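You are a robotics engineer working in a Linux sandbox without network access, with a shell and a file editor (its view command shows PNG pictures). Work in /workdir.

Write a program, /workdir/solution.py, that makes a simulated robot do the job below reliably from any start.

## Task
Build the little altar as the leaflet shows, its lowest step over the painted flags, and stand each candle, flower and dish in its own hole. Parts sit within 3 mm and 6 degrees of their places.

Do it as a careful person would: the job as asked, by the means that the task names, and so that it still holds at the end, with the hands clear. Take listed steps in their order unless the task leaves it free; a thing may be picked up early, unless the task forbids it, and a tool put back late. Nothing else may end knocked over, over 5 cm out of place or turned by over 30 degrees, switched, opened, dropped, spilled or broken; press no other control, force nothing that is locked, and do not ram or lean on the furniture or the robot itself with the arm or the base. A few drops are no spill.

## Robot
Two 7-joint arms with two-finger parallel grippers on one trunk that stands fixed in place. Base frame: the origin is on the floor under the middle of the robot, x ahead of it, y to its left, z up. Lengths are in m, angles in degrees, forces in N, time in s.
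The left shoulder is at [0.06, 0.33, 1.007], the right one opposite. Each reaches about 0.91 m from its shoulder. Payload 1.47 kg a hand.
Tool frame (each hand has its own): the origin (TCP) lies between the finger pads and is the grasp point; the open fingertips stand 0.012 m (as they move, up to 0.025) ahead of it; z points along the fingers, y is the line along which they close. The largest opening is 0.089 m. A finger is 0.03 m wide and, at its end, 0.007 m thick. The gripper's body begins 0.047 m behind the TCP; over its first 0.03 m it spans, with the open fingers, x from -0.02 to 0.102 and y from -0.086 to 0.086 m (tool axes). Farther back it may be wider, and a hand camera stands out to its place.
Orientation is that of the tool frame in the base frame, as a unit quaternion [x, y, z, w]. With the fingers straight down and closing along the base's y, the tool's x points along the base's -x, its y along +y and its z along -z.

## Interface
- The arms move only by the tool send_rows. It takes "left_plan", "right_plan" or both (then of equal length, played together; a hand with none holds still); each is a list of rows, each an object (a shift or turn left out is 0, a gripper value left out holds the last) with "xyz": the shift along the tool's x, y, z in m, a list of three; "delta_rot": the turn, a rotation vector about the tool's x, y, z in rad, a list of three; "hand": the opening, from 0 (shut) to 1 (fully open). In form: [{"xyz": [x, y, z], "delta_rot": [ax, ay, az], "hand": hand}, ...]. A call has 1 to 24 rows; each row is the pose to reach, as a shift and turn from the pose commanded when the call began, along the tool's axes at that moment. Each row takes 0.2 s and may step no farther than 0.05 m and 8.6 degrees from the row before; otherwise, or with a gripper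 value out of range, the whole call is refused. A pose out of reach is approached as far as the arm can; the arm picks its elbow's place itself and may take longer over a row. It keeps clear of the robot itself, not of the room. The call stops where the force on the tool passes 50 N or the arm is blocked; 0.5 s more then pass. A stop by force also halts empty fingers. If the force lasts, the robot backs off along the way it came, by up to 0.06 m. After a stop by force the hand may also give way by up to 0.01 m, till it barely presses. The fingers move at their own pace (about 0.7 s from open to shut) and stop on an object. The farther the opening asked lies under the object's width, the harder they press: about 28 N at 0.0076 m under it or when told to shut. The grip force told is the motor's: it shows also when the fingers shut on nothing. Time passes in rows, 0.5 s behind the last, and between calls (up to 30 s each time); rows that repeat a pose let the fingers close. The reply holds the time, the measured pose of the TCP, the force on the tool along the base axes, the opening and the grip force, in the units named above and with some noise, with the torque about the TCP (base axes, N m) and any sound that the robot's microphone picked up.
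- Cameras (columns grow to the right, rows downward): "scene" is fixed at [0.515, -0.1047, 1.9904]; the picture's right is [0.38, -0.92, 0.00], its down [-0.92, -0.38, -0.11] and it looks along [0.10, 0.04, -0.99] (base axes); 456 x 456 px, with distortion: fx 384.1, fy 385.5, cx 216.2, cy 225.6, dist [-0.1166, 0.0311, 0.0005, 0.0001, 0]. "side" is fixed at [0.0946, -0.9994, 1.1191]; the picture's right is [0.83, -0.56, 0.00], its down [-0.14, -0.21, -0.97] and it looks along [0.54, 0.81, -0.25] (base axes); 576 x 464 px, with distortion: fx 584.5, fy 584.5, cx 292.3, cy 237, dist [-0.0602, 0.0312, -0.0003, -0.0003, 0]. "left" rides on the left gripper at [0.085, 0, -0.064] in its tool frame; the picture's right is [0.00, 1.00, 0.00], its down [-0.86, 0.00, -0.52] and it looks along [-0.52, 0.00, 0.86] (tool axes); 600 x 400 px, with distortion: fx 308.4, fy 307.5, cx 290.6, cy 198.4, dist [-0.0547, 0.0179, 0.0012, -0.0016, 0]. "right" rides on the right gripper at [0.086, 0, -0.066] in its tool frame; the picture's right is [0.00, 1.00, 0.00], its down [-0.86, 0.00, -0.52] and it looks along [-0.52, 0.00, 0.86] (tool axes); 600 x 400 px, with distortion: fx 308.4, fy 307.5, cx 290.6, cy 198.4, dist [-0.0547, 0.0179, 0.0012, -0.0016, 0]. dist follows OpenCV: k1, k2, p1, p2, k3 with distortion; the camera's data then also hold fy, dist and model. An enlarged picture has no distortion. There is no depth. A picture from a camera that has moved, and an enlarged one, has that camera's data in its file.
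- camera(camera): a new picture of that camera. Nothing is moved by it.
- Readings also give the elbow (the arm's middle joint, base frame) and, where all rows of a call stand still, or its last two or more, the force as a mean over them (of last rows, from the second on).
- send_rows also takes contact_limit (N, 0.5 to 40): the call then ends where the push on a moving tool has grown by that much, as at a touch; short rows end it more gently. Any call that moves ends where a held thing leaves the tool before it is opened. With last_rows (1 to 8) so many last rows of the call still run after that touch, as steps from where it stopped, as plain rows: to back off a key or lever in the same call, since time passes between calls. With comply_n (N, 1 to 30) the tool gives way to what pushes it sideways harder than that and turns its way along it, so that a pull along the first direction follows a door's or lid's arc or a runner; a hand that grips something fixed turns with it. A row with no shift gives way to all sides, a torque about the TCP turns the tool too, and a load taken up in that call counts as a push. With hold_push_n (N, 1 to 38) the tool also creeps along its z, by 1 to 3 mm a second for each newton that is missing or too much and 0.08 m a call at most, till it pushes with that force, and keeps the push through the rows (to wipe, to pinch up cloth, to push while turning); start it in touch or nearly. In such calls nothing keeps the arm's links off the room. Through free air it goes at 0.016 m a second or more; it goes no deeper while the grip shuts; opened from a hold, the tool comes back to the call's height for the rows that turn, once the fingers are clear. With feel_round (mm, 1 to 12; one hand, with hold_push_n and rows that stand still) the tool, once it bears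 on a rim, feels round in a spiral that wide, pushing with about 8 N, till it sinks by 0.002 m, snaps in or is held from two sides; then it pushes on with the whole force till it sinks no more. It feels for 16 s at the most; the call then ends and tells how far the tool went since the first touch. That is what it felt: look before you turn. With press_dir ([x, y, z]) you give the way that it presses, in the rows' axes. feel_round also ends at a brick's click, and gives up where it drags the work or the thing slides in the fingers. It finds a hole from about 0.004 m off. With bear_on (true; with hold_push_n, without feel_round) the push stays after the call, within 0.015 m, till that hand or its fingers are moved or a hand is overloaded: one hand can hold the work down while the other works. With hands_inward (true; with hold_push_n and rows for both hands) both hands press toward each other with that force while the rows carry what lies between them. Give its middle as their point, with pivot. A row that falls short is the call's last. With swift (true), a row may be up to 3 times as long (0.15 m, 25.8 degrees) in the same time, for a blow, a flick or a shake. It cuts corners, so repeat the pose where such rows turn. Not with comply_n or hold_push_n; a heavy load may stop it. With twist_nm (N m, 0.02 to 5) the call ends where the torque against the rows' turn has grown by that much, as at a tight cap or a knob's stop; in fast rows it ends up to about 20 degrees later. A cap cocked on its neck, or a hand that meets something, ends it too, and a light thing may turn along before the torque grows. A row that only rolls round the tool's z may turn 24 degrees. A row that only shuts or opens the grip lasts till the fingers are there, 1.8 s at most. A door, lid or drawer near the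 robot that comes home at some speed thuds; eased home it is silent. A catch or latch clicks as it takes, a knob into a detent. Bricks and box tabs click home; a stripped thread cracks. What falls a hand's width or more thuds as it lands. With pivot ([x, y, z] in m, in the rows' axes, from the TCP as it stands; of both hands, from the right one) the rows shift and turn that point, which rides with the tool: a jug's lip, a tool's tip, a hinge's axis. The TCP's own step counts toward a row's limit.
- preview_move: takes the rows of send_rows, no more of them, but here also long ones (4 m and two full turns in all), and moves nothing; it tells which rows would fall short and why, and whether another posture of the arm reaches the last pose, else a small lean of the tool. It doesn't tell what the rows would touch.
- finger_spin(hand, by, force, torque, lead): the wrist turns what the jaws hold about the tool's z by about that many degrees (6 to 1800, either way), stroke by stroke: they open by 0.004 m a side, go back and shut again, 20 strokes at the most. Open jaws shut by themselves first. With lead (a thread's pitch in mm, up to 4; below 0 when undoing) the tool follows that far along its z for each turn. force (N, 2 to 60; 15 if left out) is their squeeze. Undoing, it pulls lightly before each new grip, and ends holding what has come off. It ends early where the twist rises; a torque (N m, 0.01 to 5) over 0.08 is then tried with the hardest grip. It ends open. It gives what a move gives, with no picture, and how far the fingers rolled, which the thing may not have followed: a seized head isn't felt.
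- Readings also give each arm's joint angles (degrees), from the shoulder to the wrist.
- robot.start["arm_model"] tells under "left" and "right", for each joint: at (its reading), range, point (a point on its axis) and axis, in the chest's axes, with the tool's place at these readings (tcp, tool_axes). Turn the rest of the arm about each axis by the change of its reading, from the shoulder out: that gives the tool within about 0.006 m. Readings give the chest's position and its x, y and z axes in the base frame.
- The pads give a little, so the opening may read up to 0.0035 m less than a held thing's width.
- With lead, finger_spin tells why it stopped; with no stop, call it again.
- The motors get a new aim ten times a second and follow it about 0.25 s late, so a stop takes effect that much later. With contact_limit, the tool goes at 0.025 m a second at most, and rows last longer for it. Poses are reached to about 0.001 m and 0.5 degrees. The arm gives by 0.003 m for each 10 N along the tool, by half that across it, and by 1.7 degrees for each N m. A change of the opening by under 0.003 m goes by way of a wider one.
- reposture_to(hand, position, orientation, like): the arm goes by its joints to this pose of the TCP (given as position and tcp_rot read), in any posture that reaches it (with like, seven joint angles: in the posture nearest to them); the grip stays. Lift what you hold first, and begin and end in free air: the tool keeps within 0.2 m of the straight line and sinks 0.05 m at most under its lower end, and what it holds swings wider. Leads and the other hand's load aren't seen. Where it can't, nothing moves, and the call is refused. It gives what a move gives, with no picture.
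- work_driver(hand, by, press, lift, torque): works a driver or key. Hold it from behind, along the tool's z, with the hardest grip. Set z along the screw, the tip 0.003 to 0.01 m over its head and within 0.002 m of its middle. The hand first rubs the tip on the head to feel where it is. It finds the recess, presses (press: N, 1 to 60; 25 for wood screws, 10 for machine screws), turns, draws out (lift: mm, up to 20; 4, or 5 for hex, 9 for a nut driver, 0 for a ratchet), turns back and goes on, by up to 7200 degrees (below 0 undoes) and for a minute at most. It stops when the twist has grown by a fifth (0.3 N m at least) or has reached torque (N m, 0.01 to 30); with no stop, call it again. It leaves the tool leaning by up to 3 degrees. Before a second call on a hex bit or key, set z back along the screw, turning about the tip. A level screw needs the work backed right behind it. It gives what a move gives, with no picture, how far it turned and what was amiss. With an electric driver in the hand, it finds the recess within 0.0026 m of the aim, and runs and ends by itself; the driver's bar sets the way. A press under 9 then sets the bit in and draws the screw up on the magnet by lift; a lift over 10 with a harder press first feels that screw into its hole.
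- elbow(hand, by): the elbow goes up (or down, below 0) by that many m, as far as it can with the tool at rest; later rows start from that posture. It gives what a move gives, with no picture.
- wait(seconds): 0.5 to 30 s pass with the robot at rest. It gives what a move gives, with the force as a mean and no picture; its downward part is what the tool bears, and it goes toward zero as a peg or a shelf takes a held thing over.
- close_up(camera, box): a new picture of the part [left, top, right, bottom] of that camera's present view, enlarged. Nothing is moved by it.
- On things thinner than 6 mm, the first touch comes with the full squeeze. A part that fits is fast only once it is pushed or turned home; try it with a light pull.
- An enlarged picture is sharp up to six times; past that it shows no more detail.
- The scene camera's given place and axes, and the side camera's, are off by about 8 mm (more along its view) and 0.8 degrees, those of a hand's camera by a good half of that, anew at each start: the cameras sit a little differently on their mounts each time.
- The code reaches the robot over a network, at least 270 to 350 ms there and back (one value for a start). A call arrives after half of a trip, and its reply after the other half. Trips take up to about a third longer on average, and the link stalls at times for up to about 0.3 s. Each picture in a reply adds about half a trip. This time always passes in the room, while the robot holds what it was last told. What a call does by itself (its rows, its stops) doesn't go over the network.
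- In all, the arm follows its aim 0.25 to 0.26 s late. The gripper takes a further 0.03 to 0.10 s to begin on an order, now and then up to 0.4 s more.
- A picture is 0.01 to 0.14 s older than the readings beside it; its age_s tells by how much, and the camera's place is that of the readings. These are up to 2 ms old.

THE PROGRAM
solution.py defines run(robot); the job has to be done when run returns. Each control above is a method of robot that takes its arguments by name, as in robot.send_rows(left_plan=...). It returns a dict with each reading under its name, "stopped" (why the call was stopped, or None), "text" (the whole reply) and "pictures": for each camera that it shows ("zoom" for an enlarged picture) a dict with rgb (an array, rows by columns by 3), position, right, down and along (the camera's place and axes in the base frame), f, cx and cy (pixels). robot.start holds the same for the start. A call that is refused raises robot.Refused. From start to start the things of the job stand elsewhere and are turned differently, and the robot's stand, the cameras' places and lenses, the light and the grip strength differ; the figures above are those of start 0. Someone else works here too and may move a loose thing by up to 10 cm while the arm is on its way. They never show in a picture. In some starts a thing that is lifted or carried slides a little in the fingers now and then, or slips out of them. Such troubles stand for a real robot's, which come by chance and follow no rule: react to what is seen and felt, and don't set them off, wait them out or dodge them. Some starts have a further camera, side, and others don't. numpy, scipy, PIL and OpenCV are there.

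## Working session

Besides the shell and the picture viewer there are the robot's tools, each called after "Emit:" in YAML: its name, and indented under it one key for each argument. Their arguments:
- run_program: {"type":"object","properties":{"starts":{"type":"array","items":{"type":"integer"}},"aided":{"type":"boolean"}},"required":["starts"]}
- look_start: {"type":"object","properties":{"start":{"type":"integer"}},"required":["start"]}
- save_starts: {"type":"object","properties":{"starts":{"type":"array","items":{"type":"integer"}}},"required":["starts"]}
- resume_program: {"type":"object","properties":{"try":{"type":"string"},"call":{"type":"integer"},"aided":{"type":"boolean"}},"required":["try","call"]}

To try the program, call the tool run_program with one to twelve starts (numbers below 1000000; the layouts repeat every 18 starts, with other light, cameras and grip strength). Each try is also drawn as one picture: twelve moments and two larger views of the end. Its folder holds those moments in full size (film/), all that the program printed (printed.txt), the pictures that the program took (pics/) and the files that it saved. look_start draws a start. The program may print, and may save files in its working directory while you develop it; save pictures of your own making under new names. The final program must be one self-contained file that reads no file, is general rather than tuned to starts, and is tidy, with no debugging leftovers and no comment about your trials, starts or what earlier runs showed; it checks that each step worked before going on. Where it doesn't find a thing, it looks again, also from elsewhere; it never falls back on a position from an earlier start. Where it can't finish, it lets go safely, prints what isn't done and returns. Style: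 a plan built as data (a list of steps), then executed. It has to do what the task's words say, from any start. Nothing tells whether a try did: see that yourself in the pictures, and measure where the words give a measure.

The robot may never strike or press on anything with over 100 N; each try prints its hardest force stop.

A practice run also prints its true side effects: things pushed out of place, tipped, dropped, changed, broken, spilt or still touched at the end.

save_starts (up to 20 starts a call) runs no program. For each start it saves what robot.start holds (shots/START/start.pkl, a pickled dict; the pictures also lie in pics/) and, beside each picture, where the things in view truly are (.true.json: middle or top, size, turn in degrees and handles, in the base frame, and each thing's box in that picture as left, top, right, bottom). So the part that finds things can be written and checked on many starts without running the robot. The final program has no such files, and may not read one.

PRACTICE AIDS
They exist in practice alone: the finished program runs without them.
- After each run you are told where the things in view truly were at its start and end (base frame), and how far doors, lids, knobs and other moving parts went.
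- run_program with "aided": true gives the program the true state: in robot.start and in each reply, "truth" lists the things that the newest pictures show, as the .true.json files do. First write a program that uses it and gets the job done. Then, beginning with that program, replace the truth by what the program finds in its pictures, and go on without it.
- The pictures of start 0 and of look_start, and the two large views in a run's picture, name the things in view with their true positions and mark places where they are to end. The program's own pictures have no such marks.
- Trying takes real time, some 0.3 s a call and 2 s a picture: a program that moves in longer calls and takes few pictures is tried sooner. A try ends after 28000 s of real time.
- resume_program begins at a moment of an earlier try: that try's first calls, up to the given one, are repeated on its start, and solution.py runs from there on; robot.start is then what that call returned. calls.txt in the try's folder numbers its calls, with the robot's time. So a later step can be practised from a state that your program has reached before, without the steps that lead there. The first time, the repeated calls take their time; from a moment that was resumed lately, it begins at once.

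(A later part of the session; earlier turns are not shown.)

```bash
cd /workdir; cat /tmp/fin.py; ls runs/026_start249 runs/026_start249/film; for s in 244 249 252; do echo == $s; grep -nE "DROP|TROUBLE|park s|slid|deeper|take side|grip|seek|settled" runs/026_start$s/log.txt | sed -n '/DROP/,$p' | head -26 | cut -c1-210; done
```

```text
import cv2,glob,os,sys,numpy as np
D=sorted(glob.glob(f'/workdir/runs/{sys.argv[1]}_start*'),key=lambda d:int(d.split('start')[1]))
k=int(sys.argv[2]); I=[]
for d in D:
    f=sorted(glob.glob(d+'/pics/*_zoom.png'),key=lambda f:int(os.path.basename(f).split('_')[0]))[k]
    im=cv2.resize(cv2.imread(f),(480,320),interpolation=cv2.INTER_AREA); im=(255*(im/255)**.75).astype(np.uint8)
    cv2.putText(im,d.split('start')[1],(5,22),0,.8,(0,255,255),2); I.append(im)
while len(I)%3: I.append(I[0]*0)
cv2.imwrite('/workdir/v/a.png',np.vstack([np.hstack(I[i:i+3]) for i in range(0,len(I),3)]))
runs/026_start249:
calls.pkl
calls.txt
film
film.png
log.txt
pics
printed.txt
solution.py

runs/026_start249/film:
00_0s.png
01_36s.png
02_85s.png
03_170s.png
04_239s.png
05_373s.png
06_561s.png
07_922s.png
08_1102s.png
09_1301s.png
10_1631s.png
11_1913s.png
== 244
74:[156 p37 344s c52] DROP 1 9 20 [ 0.721 -0.123  0.973]
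75:[158 p37 348s c52] TROUBLE the wood side slipped out of the fingers 
76:[176 p41 386s c54] settled 0.15 (10.1 -15.0 -4.6|-0.8 4.2 -0.3)
77:[176 p41 386s c59] seek wood side 0 0.759 [((0.48), array([ 0.958, -0.148,  0.799])), ((0.18), array([ 0.743, -0.255,  0.797]))]
78:[176 p41 386s c63] seek wood side 90 0.743 [((0.48), array([ 0.632, -0.339,  0.755])), ((0.38), array([ 0.66 , -0.339,  0.758]))]
79:[176 p41 386s c68] seek wood side 90 0.743 [((0.41), array([ 0.625, -0.339,  0.754]))]
80:[176 p41 386s c73] seek wood side 0 0.739 [((0.45), array([ 0.956, -0.149,  0.786])), ((0.19), array([ 0.581, -0.307,  0.774]))]
81:[176 p41 386s c79] seek wood side 90 0.762 [((0.49), array([ 0.632, -0.339,  0.755])), ((0.39), array([ 0.66 , -0.339,  0.758]))]
82:[176 p41 386s c85] seek wood side 90 0.762 [((0.42), array([ 0.624, -0.339,  0.757])), ((0.27), array([ 0.835, -0.265,  0.754]))]
83:[176 p41 386s c91] seek wood side 0 0.758 [((0.49), array([ 0.957, -0.148,  0.799])), ((0.25), array([ 0.638, -0.352,  0.798]))]
84:[218 p54 502s c101] seek wood side 0 0.759 [((0.17), array([ 0.853, -0.268,  0.797])), ((0.16), array([ 0.795, -0.341,  0.801]))]
85:[218 p54 502s c109] seek wood side 90 0.743 [((0.33), array([ 0.623, -0.308,  0.754])), ((0.26), array([ 0.654, -0.3  ,  0.749]))]
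86:[218 p54 502s c117] seek wood side 90 0.743 [((0.3), array([ 0.655, -0.34 ,  0.755])), ((0.24), array([ 0.627, -0.34 ,  0.752]))]
87:[218 p54 502s c124] seek wood side 0 0.739 [((0.17), array([ 0.799, -0.339,  0.777])), ((0.15), array([ 0.742, -0.263,  0.778]))]
88:[218 p54 502s c131] seek wood side 90 0.762 [((0.33), array([ 0.623, -0.308,  0.757]))]
89:[218 p54 502s c137] seek wood side 90 0.762 [((0.3), array([ 0.655, -0.34 ,  0.757])), ((0.23), array([ 0.624, -0.299,  0.759]))]
90:[218 p54 502s c146] seek wood side 0 0.758 [((0.17), array([ 0.853, -0.268,  0.797])), ((0.16), array([ 0.795, -0.341,  0.8  ]))]
92:[218 p54 502s c146] TROUBLE the wood side is out of reach 
93:[229 p58 547s c147] settled 0.53 (10.4 1.5 16.3|0.5 -9.4 1.1)
94:[229 p58 547s c150] seek wood side 0 0.759 [((0.47), array([ 0.954, -0.144,  0.803]))]
95:[229 p58 547s c152] seek wood side 90 0.743 [((0.26), array([ 0.853, -0.286,  0.753])), ((0.24), array([ 0.852, -0.266,  0.757]))]
96:[229 p58 547s c155] seek wood side 90 0.743 [((0.32), array([ 0.834, -0.286,  0.752])), ((0.28), array([ 0.882, -0.366,  0.767]))]
97:[229 p58 547s c157] seek wood side 0 0.739 [((0.46), array([ 0.893, -0.15 ,  0.812]))]
98:[229 p58 547s c160] seek wood side 90 0.762 [((0.33), array([ 0.834, -0.265,  0.769])), ((0.3), array([ 0.855, -0.31 ,  0.769]))]
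99:[229 p58 547s c162] seek wood side 90 0.762 [((0.38), array([ 0.832, -0.309,  0.776])), ((0.24), array([ 0.85 , -0.266,  0.752]))]
100:[229 p58 547s c165] seek wood side 0 0.758 [((0.47), array([ 0.954, -0.144,  0.804]))]
== 249
75:[157 p38 340s c50] DROP 1 15 20 [ 0.66  -0.001  0.9  ]
76:[159 p38 344s c50] TROUBLE the wood side slipped out of the fingers 
77:[177 p42 381s c52] settled 0.09 (-2.1 -5.6 14.6|9.2 5.1 0.5)
78:[177 p42 381s c55] seek wood side 0 0.76 [((0.32), array([ 0.747, -0.025,  0.821])), ((0.22), array([ 0.689, -0.17 ,  0.806]))]
79:[177 p42 381s c57] seek wood side 90 0.744 []
80:[177 p42 381s c59] seek wood side 90 0.744 [((0.1), array([ 0.768, -0.021,  0.741]))]
81:[177 p42 381s c61] seek wood side 0 0.74 [((0.11), array([0.738, 0.093, 0.778]))]
82:[177 p42 381s c66] seek wood side 90 0.763 [((0.13), array([0.733, 0.033, 0.765]))]
83:[177 p42 381s c71] seek wood side 90 0.763 [((0.28), array([ 0.64 , -0.217,  0.762]))]
84:[177 p42 381s c74] seek wood side 0 0.759 [((0.32), array([ 0.747, -0.025,  0.821])), ((0.21), array([ 0.689, -0.17 ,  0.806]))]
85:[218 p55 484s c84] seek wood side 0 0.76 [((0.14), array([ 0.756, -0.333,  0.798])), ((0.14), array([ 0.711, -0.197,  0.803]))]
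86:[218 p55 484s c91] seek wood side 90 0.744 [((0.36), array([ 0.625, -0.31 ,  0.753]))]
87:[218 p55 484s c98] seek wood side 90 0.744 [((0.33), array([ 0.657, -0.342,  0.75 ])), ((0.29), array([ 0.629, -0.342,  0.75 ]))]
88:[218 p55 484s c106] seek wood side 0 0.74 [((0.14), array([ 0.806, -0.267,  0.771])), ((0.14), array([ 0.812, -0.32 ,  0.781]))]
89:[218 p55 484s c117] seek wood side 90 0.763 [((0.3), array([ 0.835, -0.336,  0.759])), ((0.29), array([ 0.662, -0.342,  0.759]))]
90:[218 p55 484s c129] seek wood side 90 0.763 [((0.37), array([ 0.634, -0.3  ,  0.756])), ((0.32), array([ 0.855, -0.315,  0.76 ]))]
91:[218 p55 484s c136] seek wood side 0 0.759 [((0.14), array([ 0.756, -0.333,  0.798])), ((0.12), array([ 0.801, -0.315,  0.797]))]
92:[218 p55 484s c136] TROUBLE the wood side isn't to be seen 
93:[231 p59 542s c138] settled 0.08 (4.9 -13.6 5.2|2.0 -5.9 -1.8)
94:[231 p59 542s c140] seek wood side 0 0.76 [((0.41), array([ 0.648, -0.031,  0.806])), ((0.1), array([0.733, 0.048, 0.801]))]
95:[231 p59 542s c141] seek wood side 90 0.744 []
96:[231 p59 542s c142] seek wood side 90 0.744 [((0.22), array([ 0.739, -0.097,  0.738]))]
97:[231 p59 542s c144] seek wood side 0 0.74 []
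98:[231 p59 542s c148] seek wood side 90 0.763 []
99:[231 p59 542s c152] seek wood side 90 0.763 [((0.1), array([0.638, 0.02 , 0.769]))]
100:[231 p59 542s c154] seek wood side 0 0.759 [((0.33), array([ 0.654, -0.031,  0.806])), ((0.09), array([0.732, 0.049, 0.8  ]))]
== 252
74:[154 p37 353s c50] DROP 1 10 19 [ 0.726 -0.074  0.95 ]
75:[156 p37 356s c50] TROUBLE the wood side slipped out of the fingers 
76:[172 p41 393s c51] settled 0.12 (8.8 -15.0 14.7|0.8 5.7 -0.9)
77:[172 p41 393s c56] seek wood side 0 0.761 [((0.33), array([ 0.913, -0.087,  0.802])), ((0.23), array([ 0.906, -0.062,  0.802]))]
78:[172 p41 393s c58] seek wood side 90 0.745 [((0.26), array([ 0.658, -0.225,  0.743]))]
79:[172 p41 393s c62] seek wood side 90 0.745 [((0.32), array([ 0.633, -0.225,  0.742])), ((0.2), array([ 0.856, -0.066,  0.745]))]
80:[172 p41 393s c66] seek wood side 0 0.741 [((0.3), array([ 0.914, -0.096,  0.789])), ((0.19), array([ 0.89 , -0.04 ,  0.788]))]
81:[172 p41 393s c69] seek wood side 90 0.764 [((0.19), array([ 0.657, -0.219,  0.764])), ((0.14), array([ 0.887, -0.116,  0.753]))]
82:[172 p41 393s c72] seek wood side 90 0.764 [((0.25), array([ 0.656, -0.295,  0.759])), ((0.2), array([ 0.855, -0.065,  0.754]))]
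83:[172 p41 393s c77] seek wood side 0 0.76 [((0.34), array([ 0.913, -0.087,  0.802])), ((0.23), array([ 0.906, -0.062,  0.802]))]
84:[214 p54 512s c86] seek wood side 0 0.761 [((0.32), array([ 0.912, -0.114,  0.802])), ((0.31), array([ 0.905, -0.064,  0.802]))]
85:[214 p54 512s c94] seek wood side 90 0.745 [((0.35), array([ 0.633, -0.341,  0.754])), ((0.31), array([ 0.624, -0.308,  0.75 ]))]
86:[214 p54 512s c101] seek wood side 90 0.745 [((0.32), array([ 0.656, -0.341,  0.754])), ((0.27), array([ 0.625, -0.341,  0.756]))]
87:[214 p54 512s c109] seek wood side 0 0.741 [((0.2), array([ 0.643, -0.353,  0.783])), ((0.15), array([ 0.665, -0.341,  0.78 ]))]
88:[214 p54 512s c117] seek wood side 90 0.764 [((0.35), array([ 0.633, -0.34 ,  0.757])), ((0.26), array([ 0.661, -0.341,  0.757]))]
89:[214 p54 512s c124] seek wood side 90 0.764 [((0.31), array([ 0.656, -0.34 ,  0.76 ])), ((0.29), array([ 0.625, -0.34 ,  0.758]))]
90:[214 p54 512s c132] seek wood side 0 0.76 [((0.31), array([ 0.905, -0.063,  0.802])), ((0.24), array([ 0.875, -0.172,  0.802]))]
91:[214 p54 512s c132] TROUBLE the wood side isn't to be seen 
92:[227 p58 571s c134] settled 0.11 (8.9 -2.9 -28.9|3.8 2.8 -1.3)
93:[227 p58 571s c138] seek wood side 0 0.761 [((0.32), array([ 0.914, -0.109,  0.801])), ((0.31), array([ 0.912, -0.081,  0.802]))]
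94:[227 p58 571s c140] seek wood side 90 0.745 [((0.31), array([ 0.633, -0.297,  0.754])), ((0.2), array([ 0.662, -0.297,  0.754]))]
95:[227 p58 571s c143] seek wood side 90 0.745 [((0.28), array([ 0.625, -0.32 ,  0.754])), ((0.18), array([ 0.857, -0.066,  0.743]))]
96:[227 p58 571s c147] seek wood side 0 0.741 [((0.26), array([ 0.911, -0.123,  0.785])), ((0.24), array([ 0.913, -0.084,  0.785]))]
97:[227 p58 571s c149] seek wood side 90 0.764 [((0.32), array([ 0.633, -0.297,  0.755])), ((0.21), array([ 0.854, -0.275,  0.761]))]
98:[227 p58 571s c152] seek wood side 90 0.764 [((0.24), array([ 0.625, -0.295,  0.757])), ((0.11), array([ 0.936, -0.069,  0.765]))]
99:[227 p58 571s c156] seek wood side 0 0.76 [((0.32), array([ 0.914, -0.109,  0.8  ])), ((0.29), array([ 0.913, -0.084,  0.805]))]
```

```bash
cd /workdir && cat /tmp/q.py; python3 /tmp/q.py 026_start244:38,39,40 026_start249:39,40,41 026_start252:38,39,40
```

```text
import cv2,glob,os,sys,numpy as np
def P(d,i):
    f=sorted(glob.glob(f'/workdir/runs/{d}/pics/*_zoom.png'),key=lambda f:int(os.path.basename(f).split('_')[0]))[i-1]; im=cv2.resize(cv2.imread(f),(450,300),interpolation=cv2.INTER_AREA); cv2.putText(im,f'{d[9:]}:{i}',(5,22),0,.7,(0,255,255),2); return im
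rows=[np.hstack([P(a.split(':')[0],int(i)) for i in a.split(':')[1].split(',')]) for a in sys.argv[1:]]
cv2.imwrite('/workdir/v/a.png',np.vstack(rows))
```

View /workdir/v/a.png

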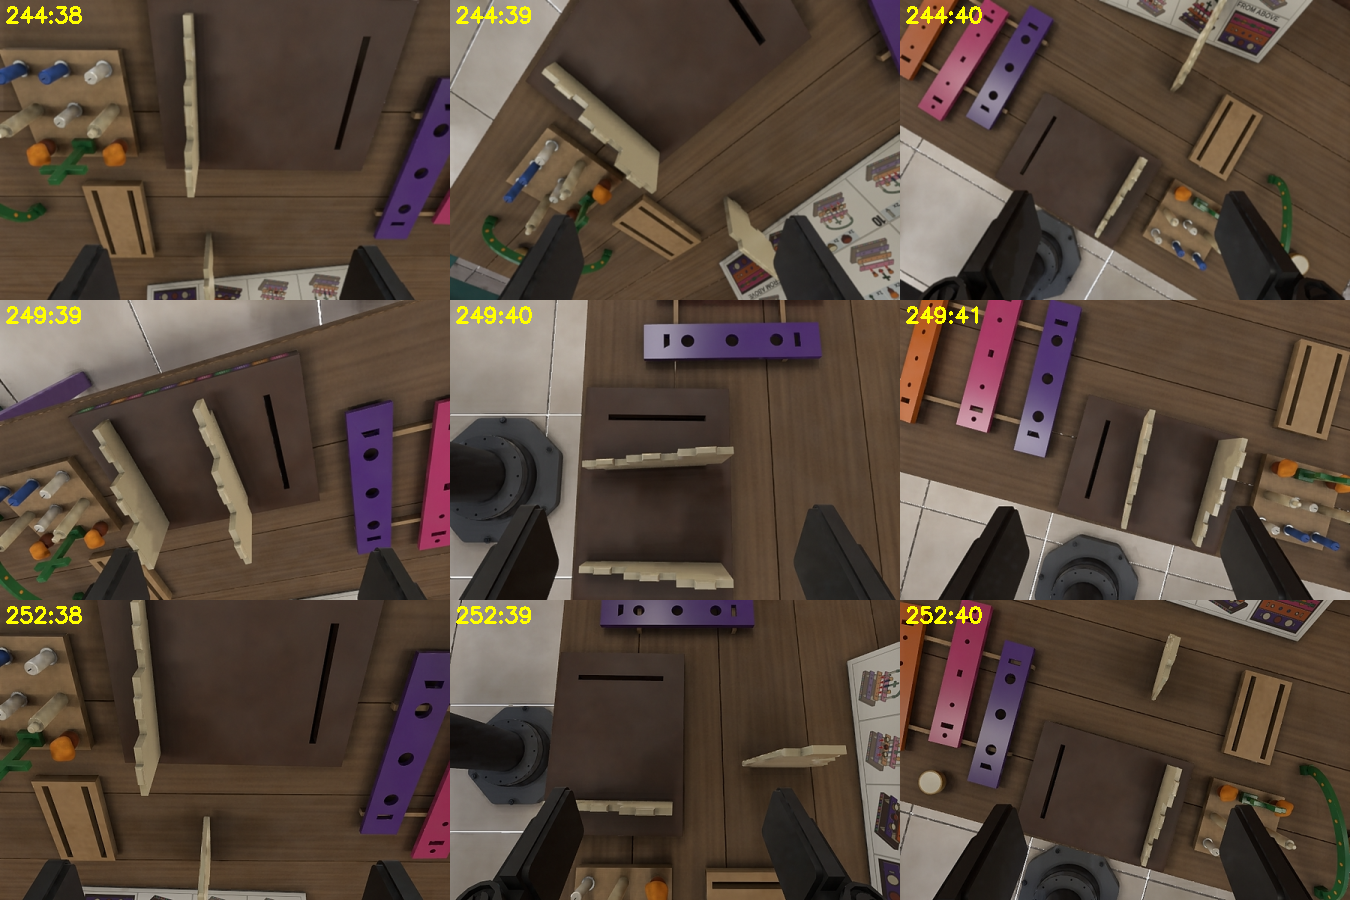

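```bash
cd /workdir && cat src/b_shapes.py src/d_find.py
```

```text
# ---------------------------------------------------------------- solid models (sizes in mm)

def box(x, y, z, bevel=(0, 0)):
    """Corners of a box over three ranges; bevel chamfers its bottom and top."""
    levels = [(z[0], bevel[0]), (z[0] + bevel[0], 0), (z[1] - bevel[1], 0), (z[1], bevel[1])]
    return np.array([(a, b, h) for h, cut in levels
                     for a in (x[0] + cut, x[1] - cut) for b in (y[0] + cut, y[1] - cut)], float)


def circle(radius, y=0.0, count=24):
    angle = np.arange(count) * 2 * np.pi / count
    return np.c_[radius * np.cos(angle), y + radius * np.sin(angle)]


def rectangle(half_x, half_y, y=0.0):
    return np.array([(half_x, y - half_y), (half_x, y + half_y), (-half_x, y + half_y), (-half_x, y - half_y)])


def lathe(*profile):
    """Corners of a round body given as (radius, height) pairs."""
    return np.vstack([np.c_[circle(r), np.full(24, z)] for r, z in profile])


def along(a, b, spacing):
    count = max(1, round(np.linalg.norm(b - a) / spacing))
    return a + (np.arange(count)[:, None] + 0.5) / count * (b - a)


def triangle(a, b, c):
    count = int(max(np.linalg.norm(b - a), np.linalg.norm(c - a)) / (5 * MM)) + 1
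    u, v = (np.mgrid[:count, :count].reshape(2, -1, 1) + 1 / 3) / count
    return (a + u * (b - a) + v * (c - a))[(u + v)[:, 0] < 1]


def thinned(points, spacing):
    return points[np.unique((points / spacing).round(), axis=0, return_index=True)[1]]


class Solid:
    """A union of convex pieces that rays can hit."""

    def __init__(self, pieces):
        self.hulls = [ConvexHull(np.unique(p, axis=0) * MM) for p in pieces]
        self.planes = [np.unique(h.equations.round(7), axis=0) for h in self.hulls]
        self.corners = np.vstack([h.points for h in self.hulls])
        self.middle = (self.corners.min(0) + self.corners.max(0)) / 2
        self.radius = np.linalg.norm(self.corners - self.middle, axis=1).max()

    def distance(self, points):
        """A lower bound of each point's distance from the solid; below 0 inside it."""
        return np.min([(points @ p[:, :3].T + p[:, 3]).max(1) for p in self.planes], axis=0)

    def first_hit(self, origin, directions):
        """How far each ray goes before it enters the solid."""
        hit = np.full(len(directions), np.inf)
        to_middle = self.middle - origin
        near = np.flatnonzero(to_middle @ to_middle - (directions @ to_middle) ** 2 < self.radius ** 2)
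        for planes in self.planes if len(near) else ():
            rate = directions[near] @ planes[:, :3].T
            reach = -(planes[:, :3] @ origin + planes[:, 3]) / np.where(np.abs(rate) < 1e-9, 1e-9, rate)
            enter = np.where(rate <= -1e-9, reach, 0).max(1)
            leave = np.where(rate > -1e-9, reach, np.inf).min(1)
            hit[near] = np.minimum(hit[near], np.where(enter < leave, enter, np.inf))
        return hit


class Shape(Solid):
    """A solid with sample points along its edges, each with its direction and its two faces' normals.

    The first plain pieces don't have the part's colour; lumpy is the number of a piece whose real form
    follows the model only roughly.
    """

    def __init__(self, pieces, holes=(), spacing=3.0, plain=0, lumpy=None):
        super().__init__(pieces)
        samples = []
        for number, hull in enumerate(self.hulls):
            for i, j in {(min(i, j), max(i, j)) for i, row in enumerate(hull.neighbors) for j in row}:
                a, b = hull.points[np.intersect1d(hull.simplices[i], hull.simplices[j])]
                first, second = hull.equations[[i, j], :3]
                if first @ second < 0.9995:
                    samples.append(self.sample(a, b, first, second, spacing, number))
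        edges = np.vstack(samples)
        point, first, second = edges[:, :3], edges[:, 6:9], edges[:, 9:12]
        free = [self.distance(point + 0.4 * MM * a - 0.2 * MM * b) > 0 for a, b in ((first, second), (second, first))]
        samples = [edges[free[0] & free[1]]]
        for loop, face in itertools.product(holes, (1, -1)):
            height = (self.corners[:, 2] * face).max() * face
            loop = np.c_[loop * MM, np.full(len(loop), height)]
            for a, b in zip(loop, np.roll(loop, -1, axis=0)):
                samples.append(self.sample(a, b, face * UP, np.cross(UP, unit(b - a)), spacing, -1))
        edges = np.vstack(samples)
        self.points, self.tangents, self.first, self.second = np.split(edges[:, :12], 4, axis=1)
        self.lengths, piece = edges[:, 12], edges[:, 13].astype(int)
        self.rim, self.lumpy = piece < 0, piece == lumpy
        self.painted = self.rim | (piece >= plain)
        self.sharp = (self.first * self.second).sum(1) < 0.5
        self.cloud = thinned(self.points, 4 * MM)
        faces = np.vstack([triangle(*hull.points[corners]) for hull in self.hulls for corners in hull.simplices])
        self.skin = np.vstack([self.cloud, thinned(faces, 7 * MM)])

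    @staticmethod
    def sample(a, b, first, second, spacing, piece):
        points = along(a, b, spacing * MM)
        rest = np.r_[unit(b - a), first, second, np.linalg.norm(b - a) / len(points), piece]
        return np.c_[points, np.tile(rest, (len(points), 1))]


def step_shape(holes):
    slots = [rectangle(11.3, 4.3, y) for y in (-100, 100)]
    return Shape([box((-28, 28), (-135, 135), (0, 8))], slots + holes, 4.0)


def side_shape():
    pieces = [box((-70, 70), (-4, 4), (-18, 0), (1.5, 0))]
    for x, z in ((-60, 30), (0, 60), (60, 90)):
        pieces.append(box((x - 30, 90), (-4, 4), (z - 30, z)))
        pieces.append(box((x - 11, x + 11), (-4, 4), (z, z + 8), (0, 1.5)))
    return Shape(pieces)


def arch_shape():
    angle = np.linspace(0, np.pi, 21)
    centre = np.c_[118 * np.cos(angle), 14 + 56 * np.sin(angle)]
    normal = unit(np.c_[56 * np.cos(angle), 118 * np.sin(angle)])
    cuts = [[(x, *(c + s * n)) for x in (-4, 4) for s in (-7.7, 7.5)] for c, n in zip(centre, normal)]
    blocks = [box((-9, 9), (y - 9, y + 9), (0, 14)) for y in (-118, 118)]
    return Shape(blocks + [np.array(a + b) for a, b in zip(cuts, cuts[1:])], spacing=4.0)


def dish_shape(*top):
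    foot, cup = lathe((8.5, -6), (9.5, -5), (9.5, 0)), lathe((12.5, 0), (19.5, 6), (21.6, 13), (22, 20))
    return Shape([foot, cup, lathe(*top)])


PEG = lathe((2.5, -12), (4, -10.5), (4, 0))

# A part's origin is where it rests on its support; x runs from the altar's front to its back.
SHAPES = {
    "base": Shape([box((-105, 105), (-145, 145), (0, 22))], [rectangle(70.3, 4.3, y) for y in (-100, 100)], 4.0),
    "side": side_shape(),
    "purple step": step_shape([circle(9.8, y, 16) for y in (-68, 0, 68)]),
    "orange step": step_shape([circle(4.3, y, 12) for y in (-72, -24, 24, 72)]),
    "pink step": step_shape([circle(4.3, y, 12) for y in (-118, -60, 60, 118)] + [rectangle(4.3, 6.3)]),
    "marigold": Shape([PEG, lathe((8.5, 0), (11, 6), (11, 16), (8, 22)),
                       lathe((9, 22), (14, 27), (15, 33), (13, 39), (6, 44))],
                      spacing=2.0, plain=2, lumpy=2),
    "cross": Shape([box((-4, 4), (-6, 6), (-12, 0), (1.5, 0)), box((-10, 10), (-14, 14), (0, 10)),
                    box((-4, 4), (-6, 6), (10, 98)), box((-4, 4), (-27, 27), (64, 76))], spacing=2.0),
    "post": Shape([PEG, lathe((8, 0), (8, 70)), lathe((4, 70), (4, 80.5), (2.5, 82))], spacing=2.0),
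    "arch": arch_shape(),
    "candle": Shape([PEG, lathe((8.5, 0), (9.5, 2.8)), lathe((7, 3.25), (7, 45.8))], spacing=2.0, plain=2),
    "bowl": dish_shape((19.5, 20), (19.5, 20.7)),
    "pot": dish_shape((19, 20), (19, 24), (13, 27)),
}


def fingertip(opening):
    """How far the fingertips stand ahead of the TCP at an opening, both in mm."""
    return np.sqrt(55 ** 2 - (opening / 2 - 7.5) ** 2) - 29


def gripper_boxes(opening):
    """The gripper as boxes (lower and upper corner) in its tool frame, in m."""
    y, tip = opening / MM / 2, fingertip(opening / MM)
    link = 54 + 0.75 * y
    finger = [((-15, y, tip - 41), (15, y + 7, tip)),
              ((-9, y, tip - 56), (9, y + 13.5, tip - 8)),
              ((-16, y + 6, tip - 62), (16, y + 25, tip - 38)),
              ((-16, min(y + 16, 45), tip - 92), (16, link, tip - 54))]
    mirrored = [((a[0], -b[1], a[2]), (b[0], -a[1], b[2])) for a, b in finger]
    body = [((-25, -51, -90), (25, 51, -47)), ((-50, -51, -260), (46, 51, -77)), ((0, -14, -100), (102, 14, -55))]
    return np.array(finger + mirrored + body, float) * MM


def gripper_solid(opening):
    """The gripper, a little enlarged, as a thing that hides others."""
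    return Solid([box(*zip(a - 1.5, b + 1.5)) for a, b in gripper_boxes(opening)[:-1] / MM])


# ---------------------------------------------------------------- finding parts

# A colour is a line, from shade to glare, through (log red/green, log blue/green, log brightness), all
# taken relative to the table's colour; before the line stand its tolerances in hue and in brightness.
COLOURS = {
    "purple": (0.10, 0.6, [(0.2, 0.75, -0.6), (0.2, 1.02, 0.1), (-0.08, 0.5, 0.55)]),
    "pink": (0.10, 0.6, [(0.9, 0.55, -0.4), (0.8, 0.8, 0.35), (0.08, 0.38, 0.9)]),
    "orange": (0.08, 0.35, [(0.55, -1.2, -0.4), (0.43, -0.7, 0.1), (0.33, -0.25, 0.4), (0.03, 0.13, 0.9)]),
    "green": (0.12, 0.6, [(-1.0, -0.42, -0.4), (-0.55, -0.25, -0.4), (-0.7, -0.15, 0), (-0.38, 0.17, 0.6)]),
    "blue": (0.12, 0.6, [(-0.35, 0.55, -0.7), (-0.57, 0.82, 0), (-0.35, 0.6, 0.5)]),
    "yellow": (0.09, 0.5, [(0.42, -1.15, -0.4), (0.26, -0.8, 0.25)]),
    "red": (0.09, 0.4, [(0.7, -0.3, -0.6), (0.5, -0.1, 0), (0.25, 0.05, 0.4)]),
    "white": (0.05, 0.25, [(-0.21, 0.22, 1.0), (-0.16, 0.18, 0.55), (-0.08, 0.08, 0.2)]),
    "cream": (0.06, 0.25, [(-0.21, 0.16, 1.0), (-0.1, -0.15, 0.65), (0.05, -0.5, 0)]),
    "wood": (0.05, 0.2, [(-0.16, 0.09, 0.85), (-0.14, 0.03, 0.55), (-0.08, -0.04, 0.25)]),
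    "brown": (0.045, 0.25, [(-0.04, 0.16, 0), (0.04, 0.09, -0.25)]),
    "table": (0.04, 0.2, [(0, 0, 0.2), (0.02, -0.03, -0.4)]),
}


def likeness(colours, name, camera):
    """How well each pixel's colour fits the named one, 0 to 1."""
    hue, light, line = COLOURS[name]
    logs = np.log(colours / camera.table_colour + 0.03)
    scale = np.array([hue, hue, light], np.float32)
    x = np.stack([logs[..., 0] - logs[..., 1], logs[..., 2] - logs[..., 1], logs.mean(-1)], -1) / scale
    line = np.array(line, np.float32) / scale
    square = np.inf
    for a, b in zip(line, line[1:]):
        share = np.clip((x - a) @ (b - a) / ((b - a) @ (b - a)), 0, 1)
        square = np.minimum(square, ((x - a - share[..., None] * (b - a)) ** 2).sum(-1))
    return np.exp(-0.5 * square).astype(np.float32)


def colour_map(view, name):
    if name not in view.maps:
        view.maps[name] = likeness(cv2.GaussianBlur(view.rgb, (0, 0), 0.7), name, view.camera)
    return view.maps[name]


def direction_map(view, blur):
    """The picture's edges as (cos, sin) of twice their normal's angle, widened by blur px."""
    if blur not in view.maps:
        logs = np.log(cv2.GaussianBlur(view.rgb, (0, 0), 0.7) + 20)
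        gx, gy = (cv2.Sobel(logs, cv2.CV_32F, *order) / 8 for order in ((1, 0), (0, 1)))
        tensor = np.dstack([(gx * gx - gy * gy).sum(2), (2 * gx * gy).sum(2), (gx * gx + gy * gy).sum(2)])
        tensor = cv2.GaussianBlur(tensor, (0, 0), blur)
        view.maps[blur] = tensor[..., :2] / (tensor[..., 2:] + 0.004 / blur)
    return view.maps[blur]


def unclaimed(view, parts):
    """The pixels in which neither a gripper nor one of these parts is expected."""
    mask = np.ones(view.rgb.shape[:2], np.uint8)
    for solid, T in view.blockers + [(p.shape, p.pose) for p in parts]:
        for hull in solid.hulls:
            pixels, depth = view.project(apply(T, hull.points))
            if depth.min() > 0.01:
                cv2.fillConvexPoly(mask, cv2.convexHull(pixels.clip(-9999, 9999).round().astype(np.int32)), 0)
    return mask > 0


def grain(part):
    """How closely a part's possible places must be tried."""
    return np.clip(part.shape.radius / 40, 1.5 * MM, 4 * MM)


def outline_scores(view, part, shifts, others=None):
    """How well a part's outline fits the view after each of some small shifts. others may hide it."""
    contour = Contour(view, part, others or (), whole=others is None)
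    pick = np.flatnonzero(contour.outline)
    if len(pick) < 8:
        return np.zeros(len(shifts))
    length = contour.length[pick].cumsum()
    pick = pick[np.searchsorted(length, (np.arange(48) + 0.5) / 48 * length[-1])]
    normal, apart = contour.normals[pick], np.maximum(2.5 * MM * contour.scale[pick, None], 2)
    at = view.project(apply(part.pose, contour.local[pick]) + shifts[:, None])[0]
    twice = np.c_[normal[:, 0] ** 2 - normal[:, 1] ** 2, 2 * normal[:, 0] * normal[:, 1]]
    blur = int(np.clip(round(0.8 * grain(part) * np.median(contour.scale)), 1, 8))
    edge = np.maximum((sample(direction_map(view, blur), at) * twice).sum(2), 0)
    inside, outside = (sample(colour_map(view, part.colour), at + k * apart * normal) * contour.painted[pick]
                       for k in (-1, 1))
    inside = np.maximum(inside, contour.unsure[pick])
    return (edge * (0.25 + 0.75 * inside) * (1 - 0.5 * outside) * view.contains(at)).mean(1)


def grid(first, second, reach, spacing):
    """Shifts in the plane of two directions."""
    steps = np.arange(-round(reach / spacing), round(reach / spacing) + 1) * spacing
    return (steps[:, None, None] * first + steps[:, None] * second).reshape(-1, 3)


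def lock_on(views, part, poses, shifts, others=None):
    """Of some poses, each with each shift, the one at which the views together show the part best."""
    scored = []
    for T in poses:
        score = sum(outline_scores(view, replace(part, pose=T), shifts, others) for view in views)
        scored.append((score.max(), shifted(T, shifts[score.argmax()])))
    return max(scored, key=lambda entry: entry[0])[1]


def guesses(view, part, rests, known, near, radius, count):
    """The likeliest poses of a part in one view. rests: its possible poses, but for their x and y."""
    height = apply(rests[0], ANCHORS[part.kind])[2]
    scale = view.f / view.project(view.at_height(view.size[None] / 2, height))[1][0]
    stride = max(1, round(grain(part) * scale))
    level = apply(rests[0], part.shape.corners)[:, 2].min()
    higher = [other for other in known if other.cloud[:, 2].max() > level + 5 * MM]
    coloured = (colour_map(view, part.colour) > 0.45) & unclaimed(view, higher)
    seeds = view.at_height(np.argwhere(coloured[::stride, ::stride])[:, ::-1] * stride, height)
    reach = np.min([np.linalg.norm((seeds - shoulder(hand))[:, :2], axis=1) for hand in HANDS], axis=0)
    seeds = seeds[(np.linalg.norm(seeds[:, :2] - near[:2], axis=1) < radius) & (reach < 0.87)]
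    tiles, found = (seeds[:, :2] // 0.08) @ [1, 1000], []
    for tile, rest in itertools.product(np.unique(tiles), rests):
        places = (seeds[tiles == tile] - apply(rest, ANCHORS[part.kind])) * [1, 1, 0]
        score = outline_scores(view, replace(part, pose=shifted(rest, places.mean(0))), places - places.mean(0))
        for _ in range(3):
            best = score.argmax()
            found.append((score[best], shifted(rest, places[best])))
            score = np.where(np.linalg.norm(places - places[best], axis=1) < 0.02, 0, score)
    chosen = []
    for score, T in sorted(found, key=lambda guess: -guess[0]):
        if score > 0.12 and len(chosen) < count and not any(alike(part, T, other, 8 * MM) for other in chosen):
            chosen.append(T)
    return chosen


def alike(part, A, B, within):
    """Whether a part fills the same room at both poses."""
    points = apply(inverse(B) @ A, part.shape.cloud[::7])
    return part.shape.distance(points).max() < within


# A point of each part whose pixel has the part's colour from any side.
ANCHORS = {kind: np.array(point) * MM for kind, point in {
    "base": (0, 0, 22), "side": (30, 0, 35), "purple step": (0, 34, 8), "orange step": (0, 0, 8),
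    "pink step": (0, 30, 8), "marigold": (0, 0, 33), "cross": (0, 0, 70), "post": (0, 0, 60),
    "arch": (0, 0, 70), "candle": (0, 0, 38), "bowl": (0, 0, 20), "pot": (0, 0, 22)}.items()}


def commonest(colours):
    """The colour that most of these pixels share."""
    logs = np.log(colours + 2)
    x = np.c_[logs[:, 0] - logs[:, 1], logs[:, 2] - logs[:, 1], logs.mean(1) / 8] / 0.035
    tried = x[::max(1, len(x) // 150)]
    best = tried[np.argmax([(np.abs(x - t).max(1) < 1).sum() for t in tried])]
    return np.median(colours[np.abs(x - best).max(1) < 1.3], axis=0)


def resting(kind, level, lean=np.eye(3), sunk=False):
    """A part's poses, all the way round, when it leans like that and rests on a surface at that height."""
    shape = SHAPES[kind]
    height = level - (0 if sunk else (shape.corners @ lean[2]).min())
    upright = lean[2, 2] > 0.99 or lean[2, 2] < -0.99
    if upright and kind in ROUND:
        return [pose(lean, (0, 0, height))]
    span = 180 if upright and kind != "side" else 360
    count = int(span * DEG * shape.radius / (9 * MM))
    return [pose(about("z", yaw) @ lean, (0, 0, height)) for yaw in np.linspace(-span / 2, span / 2, count, False)]


ROUND = ("marigold", "post", "candle", "bowl", "pot")


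def search(part, views, rests, known, spread, near, radius, scouts=4, count=3):
    """Copies of a part, fitted wherever the first views (scouts) seem to show one; the best comes first."""
    tried, found = [], []
    shifts = grid(*np.eye(3)[:2], 0.25 * part.shape.radius, grain(part))
    for view in views[:scouts]:
        for T in guesses(view, part, rests, known, near, radius, count):
            T = lock_on(views, part, [T], shifts, known)
            if not any(alike(part, T, other, 3 * MM) for other in tried):
                trial = replace(part, pose=T)
                fit(views, [Body([trial], spread)], known, max(6 * MM, 0.07 * part.shape.radius))
                tried += [T, trial.pose]
                if not any(overlap(trial, other) for other in known):
                    found.append(trial)
    best = []
    for trial in sorted(found, key=lambda p: -p.support):
        if not any(overlap(trial, other) for other in best):
            best.append(trial)
    return best


def overlap(a, b):
    """Whether two parts reach deep into each other."""
    if np.linalg.norm(a.middle - b.middle) > a.shape.radius + b.shape.radius:
        return False
    depth = b.shape.distance(apply(inverse(b.pose) @ a.pose, a.shape.cloud[a.shape.cloud[:, 2] >= 0]))
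    return (depth < -2.5 * MM).mean() > 0.03 or (a.kind == b.kind and (depth < 3 * MM).mean() > 0.3)


def calibrate(views, landmarks, spread):
    """Finds how the views' cameras sit: matches each landmark in each view alone, then all together."""
    pinned = []
    for view, part in itertools.product(views, landmarks):
        if view.contains(view.project(part.cloud)[0]).mean() < 0.3:
            continue
        trial = replace(part, pose=lock_on([view], part, [part.pose], grid(*np.eye(3)[:2], 45 * MM, 3 * MM)))
        others = [other for other in landmarks if other is not part]
        found = fit([view], [Body([trial], spread(part) + doubt(5, 0.5))], others, 12 * MM)
        if trial.support > 0.55:
            found[0].pin(part)
            pinned += found
    cameras = list({view.camera for view in views})
    solve(pinned, [Body([part], spread(part)) for part in landmarks], cameras, np.geomspace(60 * MM, 0.5 * MM, 12))
    return pinned
```

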